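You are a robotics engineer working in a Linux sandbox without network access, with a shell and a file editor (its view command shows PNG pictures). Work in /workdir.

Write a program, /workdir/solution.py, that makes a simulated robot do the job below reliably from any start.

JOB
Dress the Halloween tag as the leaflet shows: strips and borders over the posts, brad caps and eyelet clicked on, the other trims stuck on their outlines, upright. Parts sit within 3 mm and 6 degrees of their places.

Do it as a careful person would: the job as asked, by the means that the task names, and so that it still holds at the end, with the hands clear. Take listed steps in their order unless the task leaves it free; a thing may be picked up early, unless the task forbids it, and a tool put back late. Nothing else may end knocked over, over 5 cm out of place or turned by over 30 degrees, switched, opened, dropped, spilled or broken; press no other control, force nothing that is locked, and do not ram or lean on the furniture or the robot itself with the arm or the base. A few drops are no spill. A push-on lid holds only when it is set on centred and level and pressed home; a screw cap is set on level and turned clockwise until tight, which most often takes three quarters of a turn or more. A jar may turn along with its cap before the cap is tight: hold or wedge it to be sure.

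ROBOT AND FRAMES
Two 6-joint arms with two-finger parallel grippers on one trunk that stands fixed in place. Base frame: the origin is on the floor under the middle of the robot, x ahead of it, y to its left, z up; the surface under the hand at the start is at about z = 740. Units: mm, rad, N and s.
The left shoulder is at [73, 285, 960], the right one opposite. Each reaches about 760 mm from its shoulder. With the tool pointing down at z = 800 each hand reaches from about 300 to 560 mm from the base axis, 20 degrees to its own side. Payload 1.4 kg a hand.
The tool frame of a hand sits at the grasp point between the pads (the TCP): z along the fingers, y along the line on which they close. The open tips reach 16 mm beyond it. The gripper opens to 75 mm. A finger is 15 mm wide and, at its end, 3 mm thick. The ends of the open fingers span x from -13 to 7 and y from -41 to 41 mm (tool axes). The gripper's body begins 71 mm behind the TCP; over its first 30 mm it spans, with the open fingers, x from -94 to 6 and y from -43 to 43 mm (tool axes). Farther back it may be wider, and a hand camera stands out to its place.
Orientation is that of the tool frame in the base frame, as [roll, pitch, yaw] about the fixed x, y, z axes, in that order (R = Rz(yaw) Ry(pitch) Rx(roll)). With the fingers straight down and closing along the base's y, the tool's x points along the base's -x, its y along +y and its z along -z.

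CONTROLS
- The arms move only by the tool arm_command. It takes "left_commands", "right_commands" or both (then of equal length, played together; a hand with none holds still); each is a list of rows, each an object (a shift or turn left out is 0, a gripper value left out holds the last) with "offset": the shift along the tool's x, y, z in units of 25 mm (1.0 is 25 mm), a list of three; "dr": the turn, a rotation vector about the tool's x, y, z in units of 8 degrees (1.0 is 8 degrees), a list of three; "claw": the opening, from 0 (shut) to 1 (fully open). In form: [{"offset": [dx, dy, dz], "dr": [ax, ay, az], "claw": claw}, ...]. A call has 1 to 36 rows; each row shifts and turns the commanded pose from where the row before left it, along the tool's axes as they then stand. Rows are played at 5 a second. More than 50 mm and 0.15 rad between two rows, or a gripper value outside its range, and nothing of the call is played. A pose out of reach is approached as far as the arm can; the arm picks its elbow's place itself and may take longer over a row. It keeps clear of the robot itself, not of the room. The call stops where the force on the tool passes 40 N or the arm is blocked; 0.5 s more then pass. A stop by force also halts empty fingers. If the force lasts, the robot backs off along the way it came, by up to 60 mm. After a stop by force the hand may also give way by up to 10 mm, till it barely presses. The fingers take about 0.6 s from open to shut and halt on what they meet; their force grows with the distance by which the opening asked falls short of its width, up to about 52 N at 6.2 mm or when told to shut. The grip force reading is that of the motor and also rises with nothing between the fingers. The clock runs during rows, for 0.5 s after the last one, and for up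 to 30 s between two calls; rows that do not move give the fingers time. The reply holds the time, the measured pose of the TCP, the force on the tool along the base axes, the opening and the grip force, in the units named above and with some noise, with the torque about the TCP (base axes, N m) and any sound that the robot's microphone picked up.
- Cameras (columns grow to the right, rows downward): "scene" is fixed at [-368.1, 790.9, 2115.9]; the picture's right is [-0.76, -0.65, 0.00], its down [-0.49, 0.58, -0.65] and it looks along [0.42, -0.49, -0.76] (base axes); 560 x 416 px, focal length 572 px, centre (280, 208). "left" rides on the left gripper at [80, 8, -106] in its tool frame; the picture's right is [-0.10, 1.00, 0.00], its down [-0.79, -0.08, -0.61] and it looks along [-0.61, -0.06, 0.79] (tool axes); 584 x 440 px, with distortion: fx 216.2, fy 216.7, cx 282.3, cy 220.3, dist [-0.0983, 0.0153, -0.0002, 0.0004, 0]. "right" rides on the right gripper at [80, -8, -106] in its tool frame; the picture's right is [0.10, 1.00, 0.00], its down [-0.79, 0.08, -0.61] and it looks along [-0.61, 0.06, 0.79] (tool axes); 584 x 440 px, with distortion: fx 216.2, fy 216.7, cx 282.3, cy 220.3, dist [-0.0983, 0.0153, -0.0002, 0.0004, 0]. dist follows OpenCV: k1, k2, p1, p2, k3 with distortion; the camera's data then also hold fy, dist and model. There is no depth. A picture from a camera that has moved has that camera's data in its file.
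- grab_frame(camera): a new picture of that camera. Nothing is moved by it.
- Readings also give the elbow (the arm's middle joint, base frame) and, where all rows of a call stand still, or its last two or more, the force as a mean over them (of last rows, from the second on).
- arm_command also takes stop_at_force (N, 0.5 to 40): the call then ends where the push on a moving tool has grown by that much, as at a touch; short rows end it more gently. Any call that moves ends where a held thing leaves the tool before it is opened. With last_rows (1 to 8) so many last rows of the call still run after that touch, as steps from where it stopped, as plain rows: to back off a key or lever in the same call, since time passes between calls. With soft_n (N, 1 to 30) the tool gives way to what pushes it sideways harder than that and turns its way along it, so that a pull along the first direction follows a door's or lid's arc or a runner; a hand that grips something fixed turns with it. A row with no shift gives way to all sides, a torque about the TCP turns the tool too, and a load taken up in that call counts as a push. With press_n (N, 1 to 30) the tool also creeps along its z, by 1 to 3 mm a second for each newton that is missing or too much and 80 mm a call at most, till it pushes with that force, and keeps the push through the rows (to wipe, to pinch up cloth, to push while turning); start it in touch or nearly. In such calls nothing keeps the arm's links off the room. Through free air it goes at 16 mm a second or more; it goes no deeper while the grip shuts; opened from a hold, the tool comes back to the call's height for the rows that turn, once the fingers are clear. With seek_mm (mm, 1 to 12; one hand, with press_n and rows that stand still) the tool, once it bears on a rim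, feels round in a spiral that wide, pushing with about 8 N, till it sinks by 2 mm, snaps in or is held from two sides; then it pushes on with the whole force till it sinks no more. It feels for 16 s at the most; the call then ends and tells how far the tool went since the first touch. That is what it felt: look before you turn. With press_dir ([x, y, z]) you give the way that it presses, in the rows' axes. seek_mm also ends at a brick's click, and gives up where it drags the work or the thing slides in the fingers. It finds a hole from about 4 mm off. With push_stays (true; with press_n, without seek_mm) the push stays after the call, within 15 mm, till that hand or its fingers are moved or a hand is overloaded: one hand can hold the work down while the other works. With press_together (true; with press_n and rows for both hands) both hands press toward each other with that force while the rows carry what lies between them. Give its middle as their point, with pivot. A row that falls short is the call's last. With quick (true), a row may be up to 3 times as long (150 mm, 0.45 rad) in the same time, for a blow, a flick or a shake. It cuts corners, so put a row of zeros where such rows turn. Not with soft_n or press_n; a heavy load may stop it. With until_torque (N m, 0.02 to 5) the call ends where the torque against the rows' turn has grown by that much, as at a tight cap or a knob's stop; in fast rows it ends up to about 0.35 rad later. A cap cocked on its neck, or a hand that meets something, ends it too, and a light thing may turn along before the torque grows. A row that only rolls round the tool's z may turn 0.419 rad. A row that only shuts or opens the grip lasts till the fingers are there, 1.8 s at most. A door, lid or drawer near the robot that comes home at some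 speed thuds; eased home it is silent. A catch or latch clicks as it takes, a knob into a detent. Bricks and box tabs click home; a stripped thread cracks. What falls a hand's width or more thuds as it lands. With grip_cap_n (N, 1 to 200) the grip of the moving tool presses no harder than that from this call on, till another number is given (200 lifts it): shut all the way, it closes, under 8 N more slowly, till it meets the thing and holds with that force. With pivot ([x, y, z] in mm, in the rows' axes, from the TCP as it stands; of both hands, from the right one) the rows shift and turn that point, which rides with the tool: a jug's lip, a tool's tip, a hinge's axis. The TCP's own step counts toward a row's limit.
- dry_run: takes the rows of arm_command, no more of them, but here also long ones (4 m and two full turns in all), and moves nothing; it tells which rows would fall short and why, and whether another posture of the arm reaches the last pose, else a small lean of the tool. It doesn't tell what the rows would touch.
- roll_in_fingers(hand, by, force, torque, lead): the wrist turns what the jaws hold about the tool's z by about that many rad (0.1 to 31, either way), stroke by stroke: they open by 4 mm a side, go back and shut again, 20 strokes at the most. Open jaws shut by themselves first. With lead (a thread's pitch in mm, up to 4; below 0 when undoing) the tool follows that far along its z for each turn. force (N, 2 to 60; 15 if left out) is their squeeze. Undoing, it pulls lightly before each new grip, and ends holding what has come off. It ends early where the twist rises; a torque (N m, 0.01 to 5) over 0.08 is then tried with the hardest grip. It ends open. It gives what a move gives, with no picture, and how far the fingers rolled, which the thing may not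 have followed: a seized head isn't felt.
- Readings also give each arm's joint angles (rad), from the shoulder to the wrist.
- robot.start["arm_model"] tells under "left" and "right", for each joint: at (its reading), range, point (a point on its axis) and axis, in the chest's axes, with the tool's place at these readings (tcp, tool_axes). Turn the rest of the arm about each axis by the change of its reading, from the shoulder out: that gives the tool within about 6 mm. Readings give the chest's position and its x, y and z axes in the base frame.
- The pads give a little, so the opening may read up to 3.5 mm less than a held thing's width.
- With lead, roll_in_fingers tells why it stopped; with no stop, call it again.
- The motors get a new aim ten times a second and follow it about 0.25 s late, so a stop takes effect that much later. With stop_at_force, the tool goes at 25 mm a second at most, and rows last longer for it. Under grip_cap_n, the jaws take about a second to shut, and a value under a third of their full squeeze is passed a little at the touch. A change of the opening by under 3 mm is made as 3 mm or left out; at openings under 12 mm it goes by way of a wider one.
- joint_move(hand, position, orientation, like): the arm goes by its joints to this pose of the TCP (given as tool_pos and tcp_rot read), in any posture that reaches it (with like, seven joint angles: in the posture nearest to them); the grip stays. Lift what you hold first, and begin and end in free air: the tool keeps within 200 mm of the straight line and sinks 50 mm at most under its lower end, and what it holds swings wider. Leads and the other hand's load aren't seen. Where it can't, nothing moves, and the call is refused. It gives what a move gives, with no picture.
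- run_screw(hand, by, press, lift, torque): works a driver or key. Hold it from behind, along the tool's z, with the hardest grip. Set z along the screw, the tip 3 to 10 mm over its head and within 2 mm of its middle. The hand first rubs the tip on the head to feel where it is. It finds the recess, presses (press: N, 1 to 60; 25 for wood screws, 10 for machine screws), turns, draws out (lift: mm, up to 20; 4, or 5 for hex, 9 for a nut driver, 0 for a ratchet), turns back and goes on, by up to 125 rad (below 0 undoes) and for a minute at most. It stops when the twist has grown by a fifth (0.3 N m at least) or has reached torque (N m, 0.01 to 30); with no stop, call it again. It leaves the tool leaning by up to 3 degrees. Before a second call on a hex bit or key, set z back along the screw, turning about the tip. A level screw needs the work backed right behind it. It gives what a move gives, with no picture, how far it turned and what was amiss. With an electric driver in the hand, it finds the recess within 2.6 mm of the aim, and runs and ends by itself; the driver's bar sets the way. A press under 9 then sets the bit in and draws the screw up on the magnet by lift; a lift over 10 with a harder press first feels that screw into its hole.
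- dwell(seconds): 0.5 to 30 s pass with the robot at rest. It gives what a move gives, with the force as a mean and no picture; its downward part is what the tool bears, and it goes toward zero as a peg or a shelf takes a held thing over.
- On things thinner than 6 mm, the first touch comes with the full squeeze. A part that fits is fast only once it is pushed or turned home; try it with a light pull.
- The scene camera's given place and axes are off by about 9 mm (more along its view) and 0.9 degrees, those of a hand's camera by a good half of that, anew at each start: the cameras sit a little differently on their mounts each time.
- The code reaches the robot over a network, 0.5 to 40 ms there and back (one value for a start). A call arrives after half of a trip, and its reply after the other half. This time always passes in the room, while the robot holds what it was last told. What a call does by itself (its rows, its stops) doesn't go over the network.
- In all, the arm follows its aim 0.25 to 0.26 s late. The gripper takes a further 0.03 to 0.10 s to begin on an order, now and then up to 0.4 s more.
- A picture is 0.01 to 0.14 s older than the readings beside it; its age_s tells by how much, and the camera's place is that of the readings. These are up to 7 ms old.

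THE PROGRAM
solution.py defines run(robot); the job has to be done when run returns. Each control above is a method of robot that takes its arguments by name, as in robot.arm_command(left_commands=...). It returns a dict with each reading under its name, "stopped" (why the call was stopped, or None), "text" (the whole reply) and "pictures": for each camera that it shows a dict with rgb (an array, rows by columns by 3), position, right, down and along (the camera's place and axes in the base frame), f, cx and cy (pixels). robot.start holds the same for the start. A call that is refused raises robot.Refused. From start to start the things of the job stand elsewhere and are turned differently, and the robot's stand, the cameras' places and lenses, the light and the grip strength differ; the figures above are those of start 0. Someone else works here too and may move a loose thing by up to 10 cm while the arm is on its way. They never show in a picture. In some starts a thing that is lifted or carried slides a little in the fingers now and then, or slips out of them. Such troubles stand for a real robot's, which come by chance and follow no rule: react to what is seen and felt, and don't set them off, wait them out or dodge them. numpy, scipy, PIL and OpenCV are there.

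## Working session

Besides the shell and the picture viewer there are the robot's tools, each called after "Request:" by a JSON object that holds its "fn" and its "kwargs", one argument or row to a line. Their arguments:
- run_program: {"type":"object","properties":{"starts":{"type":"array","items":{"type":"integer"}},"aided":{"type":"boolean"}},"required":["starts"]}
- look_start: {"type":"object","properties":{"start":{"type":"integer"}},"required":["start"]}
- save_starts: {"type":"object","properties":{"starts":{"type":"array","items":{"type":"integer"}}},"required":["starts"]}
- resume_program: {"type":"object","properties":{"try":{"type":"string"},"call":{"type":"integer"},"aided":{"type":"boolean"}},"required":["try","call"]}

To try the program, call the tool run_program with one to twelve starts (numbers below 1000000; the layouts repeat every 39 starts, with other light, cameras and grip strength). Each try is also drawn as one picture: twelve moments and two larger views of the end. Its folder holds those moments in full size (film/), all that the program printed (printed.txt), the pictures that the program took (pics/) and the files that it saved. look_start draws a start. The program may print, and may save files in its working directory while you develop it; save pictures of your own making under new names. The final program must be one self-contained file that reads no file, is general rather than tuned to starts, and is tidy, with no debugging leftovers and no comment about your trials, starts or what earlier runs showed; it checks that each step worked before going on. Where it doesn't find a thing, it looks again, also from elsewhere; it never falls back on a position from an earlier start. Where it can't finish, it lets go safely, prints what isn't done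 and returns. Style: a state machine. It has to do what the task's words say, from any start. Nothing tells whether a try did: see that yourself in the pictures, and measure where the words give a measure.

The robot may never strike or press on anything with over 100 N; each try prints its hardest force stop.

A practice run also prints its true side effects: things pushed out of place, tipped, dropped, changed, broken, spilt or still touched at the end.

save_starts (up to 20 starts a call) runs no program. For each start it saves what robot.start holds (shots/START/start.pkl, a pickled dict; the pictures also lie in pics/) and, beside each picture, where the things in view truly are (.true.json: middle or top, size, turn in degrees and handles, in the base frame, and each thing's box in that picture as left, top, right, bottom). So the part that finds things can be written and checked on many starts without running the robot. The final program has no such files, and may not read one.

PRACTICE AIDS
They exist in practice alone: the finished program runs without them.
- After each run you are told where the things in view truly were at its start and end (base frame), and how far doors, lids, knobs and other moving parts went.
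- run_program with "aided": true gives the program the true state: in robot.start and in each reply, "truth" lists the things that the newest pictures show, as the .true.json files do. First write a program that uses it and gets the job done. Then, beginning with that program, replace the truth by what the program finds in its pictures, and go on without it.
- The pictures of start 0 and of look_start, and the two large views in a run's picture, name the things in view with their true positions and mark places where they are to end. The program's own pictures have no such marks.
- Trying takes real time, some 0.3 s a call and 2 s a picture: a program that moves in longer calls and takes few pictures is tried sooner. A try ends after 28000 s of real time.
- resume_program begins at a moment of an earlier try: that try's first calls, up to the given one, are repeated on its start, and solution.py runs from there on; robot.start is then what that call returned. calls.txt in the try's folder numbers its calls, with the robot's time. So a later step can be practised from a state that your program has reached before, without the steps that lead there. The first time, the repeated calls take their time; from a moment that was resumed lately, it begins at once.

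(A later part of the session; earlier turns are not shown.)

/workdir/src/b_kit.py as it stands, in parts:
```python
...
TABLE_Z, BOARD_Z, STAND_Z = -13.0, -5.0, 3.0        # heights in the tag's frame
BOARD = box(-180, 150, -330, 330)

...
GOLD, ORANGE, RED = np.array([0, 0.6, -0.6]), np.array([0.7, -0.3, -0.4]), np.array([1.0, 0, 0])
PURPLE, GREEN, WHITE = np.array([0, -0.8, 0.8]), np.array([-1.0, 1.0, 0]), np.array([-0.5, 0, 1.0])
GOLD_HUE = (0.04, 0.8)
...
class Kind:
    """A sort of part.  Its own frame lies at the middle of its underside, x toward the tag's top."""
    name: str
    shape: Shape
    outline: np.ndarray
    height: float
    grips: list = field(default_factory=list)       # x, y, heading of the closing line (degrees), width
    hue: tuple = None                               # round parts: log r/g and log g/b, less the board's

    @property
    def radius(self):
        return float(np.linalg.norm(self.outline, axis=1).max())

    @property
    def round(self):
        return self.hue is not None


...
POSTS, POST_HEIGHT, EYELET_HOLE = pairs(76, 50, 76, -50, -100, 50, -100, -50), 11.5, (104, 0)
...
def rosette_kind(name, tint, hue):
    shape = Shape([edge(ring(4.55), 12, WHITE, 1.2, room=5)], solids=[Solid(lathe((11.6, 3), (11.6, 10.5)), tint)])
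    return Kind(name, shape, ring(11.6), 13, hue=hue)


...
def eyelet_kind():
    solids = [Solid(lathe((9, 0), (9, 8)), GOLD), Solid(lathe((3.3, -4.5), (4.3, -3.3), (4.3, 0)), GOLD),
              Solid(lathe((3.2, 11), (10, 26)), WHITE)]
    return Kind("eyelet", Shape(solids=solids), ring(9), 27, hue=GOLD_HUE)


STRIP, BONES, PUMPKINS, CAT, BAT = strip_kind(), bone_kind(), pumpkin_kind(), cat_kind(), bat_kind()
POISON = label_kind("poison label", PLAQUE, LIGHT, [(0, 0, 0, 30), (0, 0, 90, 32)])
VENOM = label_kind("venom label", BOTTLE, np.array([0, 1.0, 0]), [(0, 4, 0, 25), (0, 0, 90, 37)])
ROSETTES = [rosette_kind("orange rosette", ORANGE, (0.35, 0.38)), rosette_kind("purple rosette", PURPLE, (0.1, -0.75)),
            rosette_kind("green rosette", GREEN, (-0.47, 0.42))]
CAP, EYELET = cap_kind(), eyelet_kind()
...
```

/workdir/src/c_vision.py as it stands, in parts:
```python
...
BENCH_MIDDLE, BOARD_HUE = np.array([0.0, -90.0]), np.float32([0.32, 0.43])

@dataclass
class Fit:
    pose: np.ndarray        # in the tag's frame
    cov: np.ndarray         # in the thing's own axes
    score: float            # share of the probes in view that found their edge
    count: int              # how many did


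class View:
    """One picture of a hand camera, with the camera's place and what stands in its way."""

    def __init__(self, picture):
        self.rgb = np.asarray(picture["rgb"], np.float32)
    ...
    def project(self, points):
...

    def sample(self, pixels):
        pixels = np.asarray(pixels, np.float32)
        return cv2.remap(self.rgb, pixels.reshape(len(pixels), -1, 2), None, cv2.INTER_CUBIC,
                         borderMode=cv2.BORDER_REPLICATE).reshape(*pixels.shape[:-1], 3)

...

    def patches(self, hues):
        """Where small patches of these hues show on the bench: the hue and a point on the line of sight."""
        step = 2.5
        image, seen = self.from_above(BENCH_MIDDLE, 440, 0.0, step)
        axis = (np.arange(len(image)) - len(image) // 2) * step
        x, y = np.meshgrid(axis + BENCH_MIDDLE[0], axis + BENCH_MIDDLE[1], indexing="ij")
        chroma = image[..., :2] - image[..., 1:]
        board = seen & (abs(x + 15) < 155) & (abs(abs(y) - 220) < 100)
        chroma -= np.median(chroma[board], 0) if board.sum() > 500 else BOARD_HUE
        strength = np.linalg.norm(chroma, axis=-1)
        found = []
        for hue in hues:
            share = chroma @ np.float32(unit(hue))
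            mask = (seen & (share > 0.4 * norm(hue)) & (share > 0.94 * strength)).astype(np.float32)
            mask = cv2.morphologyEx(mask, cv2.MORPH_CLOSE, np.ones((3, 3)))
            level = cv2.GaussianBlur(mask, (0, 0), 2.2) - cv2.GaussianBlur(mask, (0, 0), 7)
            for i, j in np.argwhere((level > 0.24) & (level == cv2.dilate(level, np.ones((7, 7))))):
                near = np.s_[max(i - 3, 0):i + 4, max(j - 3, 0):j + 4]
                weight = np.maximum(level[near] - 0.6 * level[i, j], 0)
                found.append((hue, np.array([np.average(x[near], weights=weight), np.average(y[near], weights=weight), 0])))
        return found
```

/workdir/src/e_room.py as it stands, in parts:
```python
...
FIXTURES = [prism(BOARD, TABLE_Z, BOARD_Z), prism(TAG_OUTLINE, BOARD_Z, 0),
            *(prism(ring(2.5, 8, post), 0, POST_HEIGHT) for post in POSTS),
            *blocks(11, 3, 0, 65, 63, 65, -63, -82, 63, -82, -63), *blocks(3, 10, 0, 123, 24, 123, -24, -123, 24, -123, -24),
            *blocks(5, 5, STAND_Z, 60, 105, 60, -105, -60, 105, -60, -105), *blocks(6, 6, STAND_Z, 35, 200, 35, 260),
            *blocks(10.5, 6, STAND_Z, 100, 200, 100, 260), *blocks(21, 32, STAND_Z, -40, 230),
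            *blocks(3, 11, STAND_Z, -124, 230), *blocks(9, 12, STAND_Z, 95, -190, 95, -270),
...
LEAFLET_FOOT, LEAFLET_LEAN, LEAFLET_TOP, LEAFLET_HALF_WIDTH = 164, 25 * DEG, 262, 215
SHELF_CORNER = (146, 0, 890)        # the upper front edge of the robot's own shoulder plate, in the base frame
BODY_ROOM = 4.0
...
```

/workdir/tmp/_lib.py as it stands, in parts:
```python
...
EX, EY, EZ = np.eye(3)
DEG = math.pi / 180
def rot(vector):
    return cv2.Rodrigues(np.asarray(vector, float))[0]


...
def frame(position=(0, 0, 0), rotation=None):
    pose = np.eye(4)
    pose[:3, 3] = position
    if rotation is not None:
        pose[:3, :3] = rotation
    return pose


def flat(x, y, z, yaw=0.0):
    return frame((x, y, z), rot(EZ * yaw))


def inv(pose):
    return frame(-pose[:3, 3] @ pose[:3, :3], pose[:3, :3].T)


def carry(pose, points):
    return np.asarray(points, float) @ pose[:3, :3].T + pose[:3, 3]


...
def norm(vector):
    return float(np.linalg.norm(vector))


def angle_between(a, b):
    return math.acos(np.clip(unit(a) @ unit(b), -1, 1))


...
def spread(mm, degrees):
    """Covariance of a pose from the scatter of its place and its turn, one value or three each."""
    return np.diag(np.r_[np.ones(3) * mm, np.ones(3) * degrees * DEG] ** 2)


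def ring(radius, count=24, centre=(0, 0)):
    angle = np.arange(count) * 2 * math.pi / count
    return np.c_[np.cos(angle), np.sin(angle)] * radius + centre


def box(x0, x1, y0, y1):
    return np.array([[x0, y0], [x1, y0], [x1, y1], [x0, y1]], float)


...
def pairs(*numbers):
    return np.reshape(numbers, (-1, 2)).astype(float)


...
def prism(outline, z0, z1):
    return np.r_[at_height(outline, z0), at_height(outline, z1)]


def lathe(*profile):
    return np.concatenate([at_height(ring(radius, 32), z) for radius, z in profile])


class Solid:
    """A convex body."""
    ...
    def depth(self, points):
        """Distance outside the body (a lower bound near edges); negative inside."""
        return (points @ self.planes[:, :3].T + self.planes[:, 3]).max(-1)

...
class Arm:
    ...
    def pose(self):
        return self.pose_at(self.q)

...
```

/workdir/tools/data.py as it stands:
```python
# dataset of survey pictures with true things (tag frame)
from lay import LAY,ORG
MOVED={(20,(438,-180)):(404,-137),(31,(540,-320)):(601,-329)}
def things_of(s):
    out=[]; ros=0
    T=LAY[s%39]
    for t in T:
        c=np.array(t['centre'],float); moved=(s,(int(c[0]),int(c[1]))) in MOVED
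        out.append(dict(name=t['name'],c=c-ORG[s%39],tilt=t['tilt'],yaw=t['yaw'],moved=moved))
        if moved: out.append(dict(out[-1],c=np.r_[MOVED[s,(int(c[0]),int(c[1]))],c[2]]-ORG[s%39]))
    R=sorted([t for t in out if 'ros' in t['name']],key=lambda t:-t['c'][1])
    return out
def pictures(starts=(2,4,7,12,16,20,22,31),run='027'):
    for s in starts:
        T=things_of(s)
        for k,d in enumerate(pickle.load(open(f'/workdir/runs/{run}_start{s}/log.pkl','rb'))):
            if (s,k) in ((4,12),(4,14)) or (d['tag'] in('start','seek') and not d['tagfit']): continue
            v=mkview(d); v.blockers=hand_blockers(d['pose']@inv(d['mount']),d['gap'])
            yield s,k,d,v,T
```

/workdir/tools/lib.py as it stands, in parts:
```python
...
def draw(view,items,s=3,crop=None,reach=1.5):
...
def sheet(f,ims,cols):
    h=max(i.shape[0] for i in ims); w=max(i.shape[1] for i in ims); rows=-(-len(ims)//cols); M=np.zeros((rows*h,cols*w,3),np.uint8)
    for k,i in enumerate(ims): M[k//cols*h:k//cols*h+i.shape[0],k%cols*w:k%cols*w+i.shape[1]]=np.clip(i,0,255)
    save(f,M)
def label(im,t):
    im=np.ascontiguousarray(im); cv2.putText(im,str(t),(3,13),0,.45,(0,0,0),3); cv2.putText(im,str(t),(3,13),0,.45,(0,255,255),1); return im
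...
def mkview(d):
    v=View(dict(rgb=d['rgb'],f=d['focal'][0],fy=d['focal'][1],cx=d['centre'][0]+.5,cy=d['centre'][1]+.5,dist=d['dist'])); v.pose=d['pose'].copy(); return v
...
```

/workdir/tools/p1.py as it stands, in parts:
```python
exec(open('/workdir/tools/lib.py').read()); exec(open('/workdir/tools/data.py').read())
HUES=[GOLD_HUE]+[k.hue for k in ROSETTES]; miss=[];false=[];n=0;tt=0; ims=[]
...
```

View /workdir/tmp/a.png

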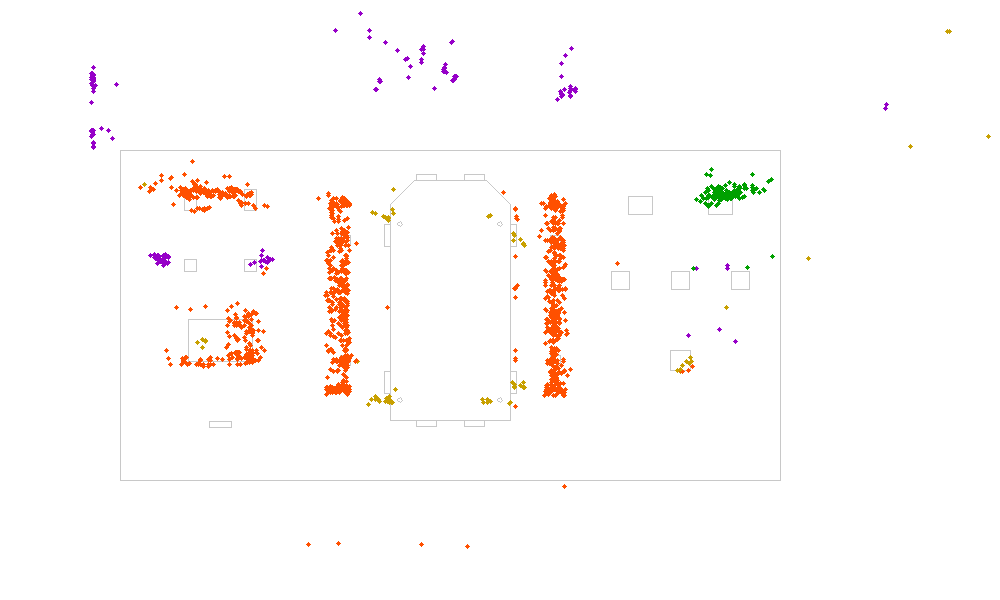

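```bash
cd /workdir; python3 - <<'E'
p='src/c_vision.py'; s=open(p).read()
s=s.replace('''    def patches(self, hues):
        """Where small patches of these hues show on the bench: the hue and a point on the line of sight."""
        step = 2.5
''','''    def patches(self, hues, known):
        """Small patches of these hues, but for those on known bodies: the hue and a point on the line of sight."""
        step, eye = 2.5, self.pose[:3, 3]
''').replace('''        strength = np.linalg.norm(chroma, axis=-1)
        found = []
''','''        strength, taken = np.linalg.norm(chroma, axis=-1), np.zeros(seen.shape, np.uint8)
        for corners in known:
            shadow = eye + (corners - eye) * eye[2] / np.maximum(eye[2] - corners[:, 2:], 0.05 * eye[2])
            cells = (shadow[:, :2] - BENCH_MIDDLE - axis[0]) / step
            cv2.fillConvexPoly(taken, cv2.convexHull(np.round(cells[:, ::-1]).astype(np.int32)), 1)
        seen &= (cv2.dilate(taken, np.ones((3, 3))) == 0) & (x > TABLE_FRONT - 15)
        found = []
''').replace('''    count: int              # how many did
''','''    count: int              # how many did

    @property
    def merit(self):
        """Probes that found their edge, less those that did not."""
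        return self.count * (2 - 1 / self.score) if self.count else -math.inf
''')
open(p,'w').write(s)
p='src/b_kit.py'; s=open(p).read()
s=s.replace("BOARD = box(-180, 150, -330, 330)","BOARD, TABLE_FRONT = box(-180, 150, -330, 330), -228.0")
s=s.replace('''    hue: tuple = None                               # round parts: log r/g and log g/b, less the board's

    @property
    def radius(self):
        return float(np.linalg.norm(self.outline, axis=1).max())

    @property
    def round(self):
        return self.hue is not None
''','''    hue: tuple = None                               # round parts: log r/g and log g/b, less the board's
    bodies: list = None                             # the room that it takes, as convex bodies

    def __post_init__(self):
        self.bodies = self.bodies or [Solid(prism(self.outline, 0, self.height))]
        self.corners = np.concatenate([body.corners for body in self.bodies])
        self.radius = float(np.linalg.norm(self.outline, axis=1).max())
        self.round = self.hue is not None
        self.middle = EZ * min(self.height, 13) / 2
''').replace('''@dataclass
class Kind''','''@dataclass(eq=False)
class Kind''').replace('''ring(9), 27, hue=GOLD_HUE)''','''ring(9), 8, hue=GOLD_HUE, bodies=solids)''')
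s=s.replace("Solid(lathe((3.2, 11), (10, 26)), WHITE)","Solid(lathe((3.2, 11), (9.6, 26)), WHITE)")
open(p,'w').write(s)
p='src/e_room.py'; s=open(p).read()
s=s.replace('''SHELF_CORNER =''','''LEAFLET = pairs(0, -13, 128, 262, 200, -13).repeat(2, 0)
LEAFLET = np.c_[LEAFLET[:, 0] + LEAFLET_FOOT, [LEAFLET_HALF_WIDTH, -LEAFLET_HALF_WIDTH] * 3, LEAFLET[:, 1]]
SHELF_CORNER =''')
open(p,'w').write(s)
E
cat > src/f_bench.py <<'E'


# ---------------------------------------------------------------- what lies where

STANDS = [(STRIP, 0, 105), (STRIP, 0, -105), (PUMPKINS, 100, 230), (BONES, 35, 230), (CAT, -40, 230), (BAT, -124, 230),
          (POISON, 95, -190), (VENOM, 95, -270)]
ROUND_KINDS = [CAP, EYELET, *ROSETTES]


def tipped(degrees, heading=0.0):
    """The turn that leans a part's axis so far toward this heading."""
    return rot(EZ * heading) @ rot(EY * degrees * DEG)


def lean_of(pose):
    return math.acos(np.clip(pose[2, 2], -1, 1))


def lying(count):
    return [tipped(90, 2 * math.pi * k / count) for k in range(count)]


# How a round part may rest: its turns, whether it may be propped on something, and the handicap of that guess.
CAP_RESTS = [([tipped(0), tipped(180)], False, 0), (lying(8), False, 6), ([tipped(0)], True, 6)]
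ROSETTE_RESTS = [([tipped(0)], False, 0), ([tipped(0)], True, 6), ([tipped(180), *lying(4)], False, 12)]
EYELET_RESTS = [(lying(10), False, 0), (lying(10), True, 6), ([tipped(0), tipped(180)], False, 10)]
RESTS = {CAP: CAP_RESTS, EYELET: EYELET_RESTS, **dict.fromkeys(ROSETTES, ROSETTE_RESTS)}


def resting_doubt(pose, sideways, propped, yaw=15.0):
    """Covariance, in its own axes, of a thing that lies level or else is propped on something."""
    own = np.kron(np.eye(2), pose[:3, :3].T)
    height, lean = (3.0, 20.0) if propped else (0.5, 1.0)
    return own @ spread((sideways, sideways, height), (lean, lean, yaw)) @ own.T


@dataclass(eq=False)
class Item:
    """One part of the kit, where it was last seen."""
    kind: Kind
    pose: np.ndarray
    distance: float = 0.0       # from how far
    placed: bool = False
    trouble: int = 0            # tries that have failed with it

    @property
    def middle(self):
        return carry(self.pose, self.kind.middle)

    def corners(self):
        return [carry(self.pose, body.corners) for body in self.kind.bodies]


class Bench:
    """The parts that have been found, kept up to date from each picture."""

    def __init__(self):
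        self.items = []
        self.fixtures = [Solid(corners) for corners in FIXTURES if corners[:, 2].max() < POST_HEIGHT]

    def loose(self, kind):
        return [item for item in self.items if item.kind is kind and not item.placed]

    def bodies(self, but=None):
        return FIXTURES + [corners for item in self.items if item is not but for corners in item.corners()]

    def blockers(self, but=None):
        return [(body, item.pose) for item in self.items if item is not but for body in item.kind.bodies]

    def ground(self, point, but=None):
        """The height of what would bear a thing at this point."""
        tops = [(solid, np.eye(4)) for solid in self.fixtures]
        tops += [(item.kind.bodies[0], item.pose) for item in self.items if item is not but and not item.kind.round]
        heights = [carry(pose, solid.corners)[:, 2].max() for solid, pose in tops]
        return max([TABLE_Z] + [height for height, (solid, pose) in zip(heights, tops)
                                if solid.depth(carry(inv(pose), (*point[:2], height - 1))) < 0])

    def grounds_along(self, eye, point, above):
        """The levels on which a thing may lie whose middle, so far above them, is on this line of sight."""
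        def spot(level):
            return eye + (point - eye) * (eye[2] - level - above) / (eye[2] - point[2])

        met = {round(self.ground(spot(level)), 1) for level in (TABLE_Z, BOARD_Z, STAND_Z)}
        levels = [level for level in met if abs(self.ground(spot(level)) - level) < 0.5] or [min(met)]
        return [spot(level) for level in levels]

    def identify(self, view, hue, point):
        """The kind and the pose that best explain a patch of this hue, or None."""
        eye, best = view.pose[:3, 3], (0.0, None, None)
        reach = np.clip(800 / norm(eye - point), 2.5, 5)
        for rank in range(3):
            for kind in (kind for kind in ROUND_KINDS if kind.hue == hue):
                turns, propped, handicap = RESTS[kind][rank]
                above = kind.middle[2] - (kind.corners @ turns[0][2]).min() - kind.middle[2] * (1 - turns[0][2, 2]) + 2 * propped
                for middle, turn in itertools.product(self.grounds_along(eye, point, above), turns):
                    guess = frame(middle - turn @ kind.middle, turn)
                    fit = view.fit(kind.shape, guess, resting_doubt(guess, 3.0, propped), reach)
                    if fit.merit - handicap > best[0]:
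                        best = fit.merit - handicap, kind, fit
            if best[2] is not None and best[2].score > 0.88:
                break
        return best[1:] if best[2] is not None else None
E
cat > tools/p2.py <<'E'
exec(open('/workdir/tools/lib.py').read()); exec(open('/workdir/tools/data.py').read())
HUES=[GOLD_HUE]+[k.hue for k in ROSETTES]
B=Bench(); B.items=[Item(k,flat(x,y,3)) for k,x,y in STANDS]
known=[c for i in B.items for c in i.corners()]+[LEAFLET]+FIXTURES[2:6]
R_=[];false=[];tt=0;n=0; ims=[]
far=float(sys.argv[1])
for s,k,d,v,T in pictures():
    F=v.patches(HUES,known); eye=v.pose[:3,3]
    R=[t for t in T if any(w in t['name'] for w in('cap','ros','eye'))]
    for h,p in F:
        if norm(p-eye)>far: continue
        t0=time.time(); r=B.identify(v,h,p); tt+=time.time()-t0; n+=1
        t=min(R,key=lambda t:angle_between(p-eye,t['c']-eye)); dist=norm(t['c']-eye)
        if angle_between(p-eye,t['c']-eye)*dist>14:
            false.append((s,k,HUES.index(h),*p[:2].round(),r and (r[0].name,round(r[1].score,2),r[1].count))); continue
        if r is None: R_.append((dist,0,0,0,0,s,k,t['name'],t['tilt'],None,None)); continue
        kind,f=r; c=carry(f.pose,EZ*(11 if kind is EYELET else kind.height/2)); ok=kind.name.split()[-1]==t['name'].split()[-1]
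        R_.append((dist,1,ok and abs(lean_of(f.pose)/DEG-t['tilt'])<15,norm(c-t['c']),f.score,s,k,t['name'],t['tilt'],kind.name,round(lean_of(f.pose)/DEG)))
        if (not R_[-1][2] or R_[-1][3]>3) and dist<230: v2=mkview(d); v2.blockers=v.blockers; ims.append(label(draw(v2,[(kind.shape,f.pose)],3,(54,54)),f'{s}.{k} {kind.name[:3]} {R_[-1][-1]}/{t["tilt"]} e{R_[-1][3]:.0f}'))
print('ms',tt/n*1e3,n); print('false',len(false),[f for f in false if f[-1]])
for w in('cap','ros','eye'):
  M=np.array([r[:5] for r in R_ if w in r[7]],float)
  for lo,hi in((0,170),(170,230),(230,300),(300,450)):
    m=M[(M[:,0]>lo)&(M[:,0]<=hi)]; g=m[m[:,2]>0]
    if len(g): print(w,lo,hi,len(m),'found',int(m[:,1].sum()),'right',len(g),'err med %.1f max %.1f score med %.2f min %.2f'%(np.median(g[:,3]),g[:,3].max(),np.median(g[:,4]),g[:,4].min()))
print([(round(r[0]),*r[5:]) for r in R_ if not r[2] and r[0]<230])
if ims: sheet('/workdir/tmp/a.png',ims[:32],8)
E
python3 tools/p2.py 450
```

```text
ms 103.03400901580699 821
false 105 [(2, 10, 0, np.float64(-61.0), np.float64(-236.0), ('brad cap', np.float64(0.7), 14)), (4, 9, 0, np.float64(-61.0), np.float64(-241.0), ('brad cap', np.float64(0.52), 16))]
cap 0 170 50 found 48 right 41 err med 0.8 max 3.0 score med 0.96 min 0.72
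cap 170 230 77 found 74 right 70 err med 0.5 max 3.2 score med 1.00 min 0.73
cap 230 300 88 found 87 right 80 err med 0.7 max 17.6 score med 1.00 min 0.59
cap 300 450 107 found 100 right 95 err med 0.8 max 16.8 score med 1.00 min 0.61
ros 0 170 47 found 40 right 38 err med 0.7 max 4.9 score med 0.88 min 0.67
ros 170 230 88 found 75 right 69 err med 0.8 max 6.0 score med 0.89 min 0.56
ros 230 300 99 found 88 right 81 err med 0.8 max 12.8 score med 0.89 min 0.52
ros 300 450 76 found 56 right 50 err med 1.0 max 11.3 score med 0.88 min 0.67
eye 0 170 12 found 9 right 7 err med 1.5 max 5.3 score med 0.70 min 0.65
eye 170 230 20 found 16 right 12 err med 1.1 max 5.5 score med 0.74 min 0.55
eye 230 300 19 found 14 right 7 err med 1.1 max 2.1 score med 0.62 min 0.54
eye 300 450 28 found 26 right 17 err med 0.9 max 3.9 score med 0.75 min 0.55
[(224, 2, 8, 'paper rosette', 0, None, None), (165, 2, 9, 'paper rosette', 0, None, None), (224, 2, 14, 'paper rosette', 0, None, None), (220, 2, 20, 'brad cap', 0, None, None), (214, 4, 3, 'paper rosette', 0, None, None), (177, 4, 9, 'tufted eyelet', 92, 'brad cap', 0), (177, 4, 11, 'brad cap', 0, 'brad cap', 90), (178, 4, 13, 'brad cap', 0, None, None), (219, 4, 16, 'paper rosette', 0, None, None), (186, 7, 3, 'paper rosette', 0, None, None), (148, 7, 4, 'paper rosette', 0, None, None), (184, 7, 8, 'paper rosette', 0, None, None), (117, 7, 10, 'brad cap', 180, 'brad cap', 4), (116, 7, 11, 'brad cap', 180, 'brad cap', 3), (154, 7, 11, 'brad cap', 0, None, None), (133, 7, 13, 'paper rosette', 0, 'purple rosette', 180), (160, 7, 16, 'tufted eyelet', 92, None, None), (159, 12, 9, 'brad cap', 0, 'brad cap', 31), (194, 12, 12, 'tufted eyelet', 92, None, None), (103, 12, 14, 'paper rosette', 0, None, None), (127, 12, 15, 'tufted eyelet', 92, None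, None), (217, 16, 4, 'tufted eyelet', 92, None, None), (210, 16, 4, 'paper rosette', 21, None, None), (173, 16, 6, 'tufted eyelet', 92, None, None), (188, 16, 10, 'paper rosette', 0, None, None), (165, 16, 12, 'tufted eyelet', 92, 'brad cap', 9), (167, 16, 12, 'brad cap', 0, 'brad cap', 180), (197, 16, 12, 'paper rosette', 0, 'purple rosette', 180), (192, 16, 12, 'paper rosette', 21, None, None), (70, 16, 15, 'paper rosette', 0, None, None), (157, 16, 15, 'brad cap', 0, None, None), (212, 16, 20, 'brad cap', 180, None, None), (192, 20, 6, 'tufted eyelet', 120, 'brad cap', 180), (189, 20, 6, 'paper rosette', 35, None, None), (203, 20, 11, 'paper rosette', 0, None, None), (209, 20, 12, 'paper rosette', 35, None, None), (156, 20, 13, 'paper rosette', 35, None, None), (156, 20, 13, 'paper rosette', 35, None, None), (227, 20, 16, 'tufted eyelet', 120, 'brad cap', 15), (161, 20, 17, 'tufted eyelet', 120, 'brad cap', 14), (205, 22, 3, 'brad cap', 35, 'brad cap', 0), (152, 22, 4, 'paper rosette', 0, None, None), (170, 22, 9, 'tufted eyelet', 92, 'brad cap', 0), (180, 22, 10, 'brad cap', 35, 'brad cap', 89), (168, 22, 12, 'brad cap', 35, 'brad cap', 90), (205, 31, 3, 'paper rosette', 0, None, None), (223, 31, 6, 'tufted eyelet', 92, None, None), (225, 31, 8, 'brad cap', 0, 'brad cap', 17), (199, 31, 8, 'paper rosette', 0, 'purple rosette', 180), (211, 31, 9, 'paper rosette', 0, 'purple rosette', 179), (164, 31, 10, 'brad cap', 0, 'brad cap', 26), (200, 31, 10, 'paper rosette', 0, 'purple rosette', 179), (168, 31, 11, 'brad cap', 0, 'brad cap', 34), (183, 31, 12, 'paper rosette', 0, 'purple rosette', 180), (170, 31, 13, 'paper rosette', 0, 'purple rosette', 180), (170, 31, 14, 'tufted eyelet', 92, None, None), (165, 31, 15, 'paper rosette', 0, 'purple rosette', 179)]
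```

View /workdir/tmp/a.png

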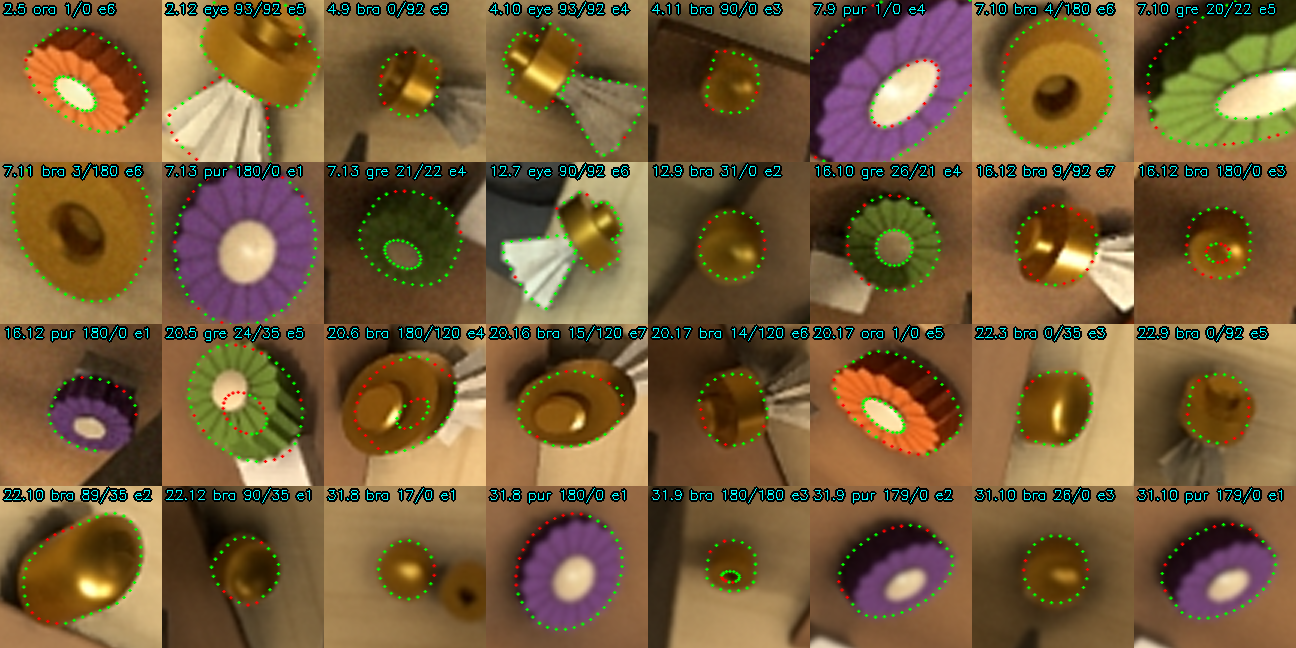

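```bash
cd /workdir; python3 - <<'E'
p='src/b_kit.py'; s=open(p).read()
s=s.replace("PURPLE, GREEN, WHITE = np.array([0, -0.8, 0.8]), np.array([-1.0, 1.0, 0]), np.array([-0.5, 0, 1.0])",
"PURPLE, GREEN = np.array([0, -0.8, 0.8]), np.array([-1.0, 1.0, 0])\nCREAM, GREY = np.array([0, 0.5, 0.5]), np.array([-0.5, -0.9, 1.4])")
s=s.replace("12, WHITE, 1.2, room=5","12, CREAM, 1.2, room=6").replace("26)), WHITE)","26)), GREY)")
open(p,'w').write(s)
p='src/f_bench.py'; s=open(p).read()
s=s.replace("reach = np.clip(800 / norm(eye - point), 2.5, 5)","reach = np.clip(4 * view.scale(point), 3, 14)")
open(p,'w').write(s)
p='src/c_vision.py'; s=open(p).read()
s=s.replace('''    def sample(self''','''    def scale(self, point):
        """Pixels to the millimetre at this point."""
        return float(np.linalg.norm(self.project(point + np.eye(3)) - self.project(point), ord=2))

    def sample(self''')
open(p,'w').write(s)
E
python3 - <<'E'
p='/workdir/tools/p2.py'; s=open(p).read()
s=s.replace("print([(round(r[0]),*r[5:]) for r in R_ if not r[2] and r[0]<230])","print(' '.join('%d.%d:%s%d>%s%s'%(r[5],r[6],r[7].split()[-1][:3],r[8],r[9] and r[9][:3],r[10]) for r in R_ if not r[2] and r[0]<230))")
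s=s.replace("if r is None: R_.append((dist,0,0,0,0,s,k,t['name'],t['tilt'],None,None)); continue","""if r is None:
            R_.append((dist,0,0,0,0,s,k,t['name'],t['tilt'],None,None))
            if dist<230: c=v.project(p); ims.append(label(big(cv2.getRectSubPix(d['rgb'],(54,54),tuple(map(float,c))),3).clip(0,255).astype(np.uint8),f'{s}.{k} none'))
            continue""").replace("[f for f in false if f[-1]]","[str(f[:5])+f[-1][0] for f in false if f[-1]][:8]").replace("ims[:32],8","ims[:40],8").replace("R_[-1][3]>3","R_[-1][3]>4.5")
open(p,'w').write(s)
E
python3 tools/p2.py 300
```

```text
ms 126.93835962983898 532
false 30 ['(2, 10, 0, np.float64(-61.0), np.float64(-236.0))brad cap', '(4, 9, 0, np.float64(-61.0), np.float64(-241.0))brad cap']
cap 0 170 50 found 48 right 41 err med 0.8 max 3.3 score med 0.96 min 0.74
cap 170 230 77 found 76 right 74 err med 0.5 max 3.4 score med 1.00 min 0.73
cap 230 300 88 found 88 right 81 err med 0.7 max 17.6 score med 1.00 min 0.59
cap 300 450 3 found 3 right 2 err med 0.7 max 1.2 score med 0.98 min 0.97
ros 0 170 47 found 43 right 42 err med 0.7 max 6.1 score med 0.91 min 0.74
ros 170 230 88 found 82 right 79 err med 0.8 max 7.9 score med 0.89 min 0.60
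ros 230 300 94 found 86 right 85 err med 0.8 max 16.9 score med 0.90 min 0.63
ros 300 450 2 found 2 right 1 err med 8.3 max 8.3 score med 0.94 min 0.94
eye 0 170 12 found 11 right 9 err med 1.6 max 4.1 score med 0.69 min 0.51
eye 170 230 20 found 17 right 13 err med 1.1 max 4.3 score med 0.72 min 0.56
eye 230 300 19 found 17 right 10 err med 1.1 max 8.9 score med 0.69 min 0.53
eye 300 450 2 found 2 right 1 err med 0.8 max 0.8 score med 0.78 min 0.78
2.8:ros0>NoneNone 2.9:ros0>NoneNone 2.14:ros0>NoneNone 4.3:ros0>gre180 4.9:eye92>bra0 4.11:cap0>bra90 4.13:cap0>NoneNone 4.16:ros0>ora180 7.4:ros0>NoneNone 7.8:ros0>NoneNone 7.10:cap180>bra4 7.11:cap180>bra1 7.11:cap0>NoneNone 7.16:eye92>NoneNone 12.9:cap0>bra26 12.12:eye92>bra90 12.14:ros0>pur180 16.4:eye92>NoneNone 16.4:ros21>gre180 16.12:eye92>bra3 16.12:cap0>bra180 16.12:ros21>NoneNone 16.15:ros0>NoneNone 16.15:cap0>NoneNone 20.6:eye120>NoneNone 20.6:ros35>NoneNone 20.12:ros35>NoneNone 20.13:ros35>NoneNone 20.16:eye120>bra15 20.17:eye120>bra14 22.3:cap35>bra0 22.9:eye92>bra0 22.12:cap35>bra0 31.6:eye92>NoneNone 31.10:cap0>bra27 31.11:cap0>bra30
```

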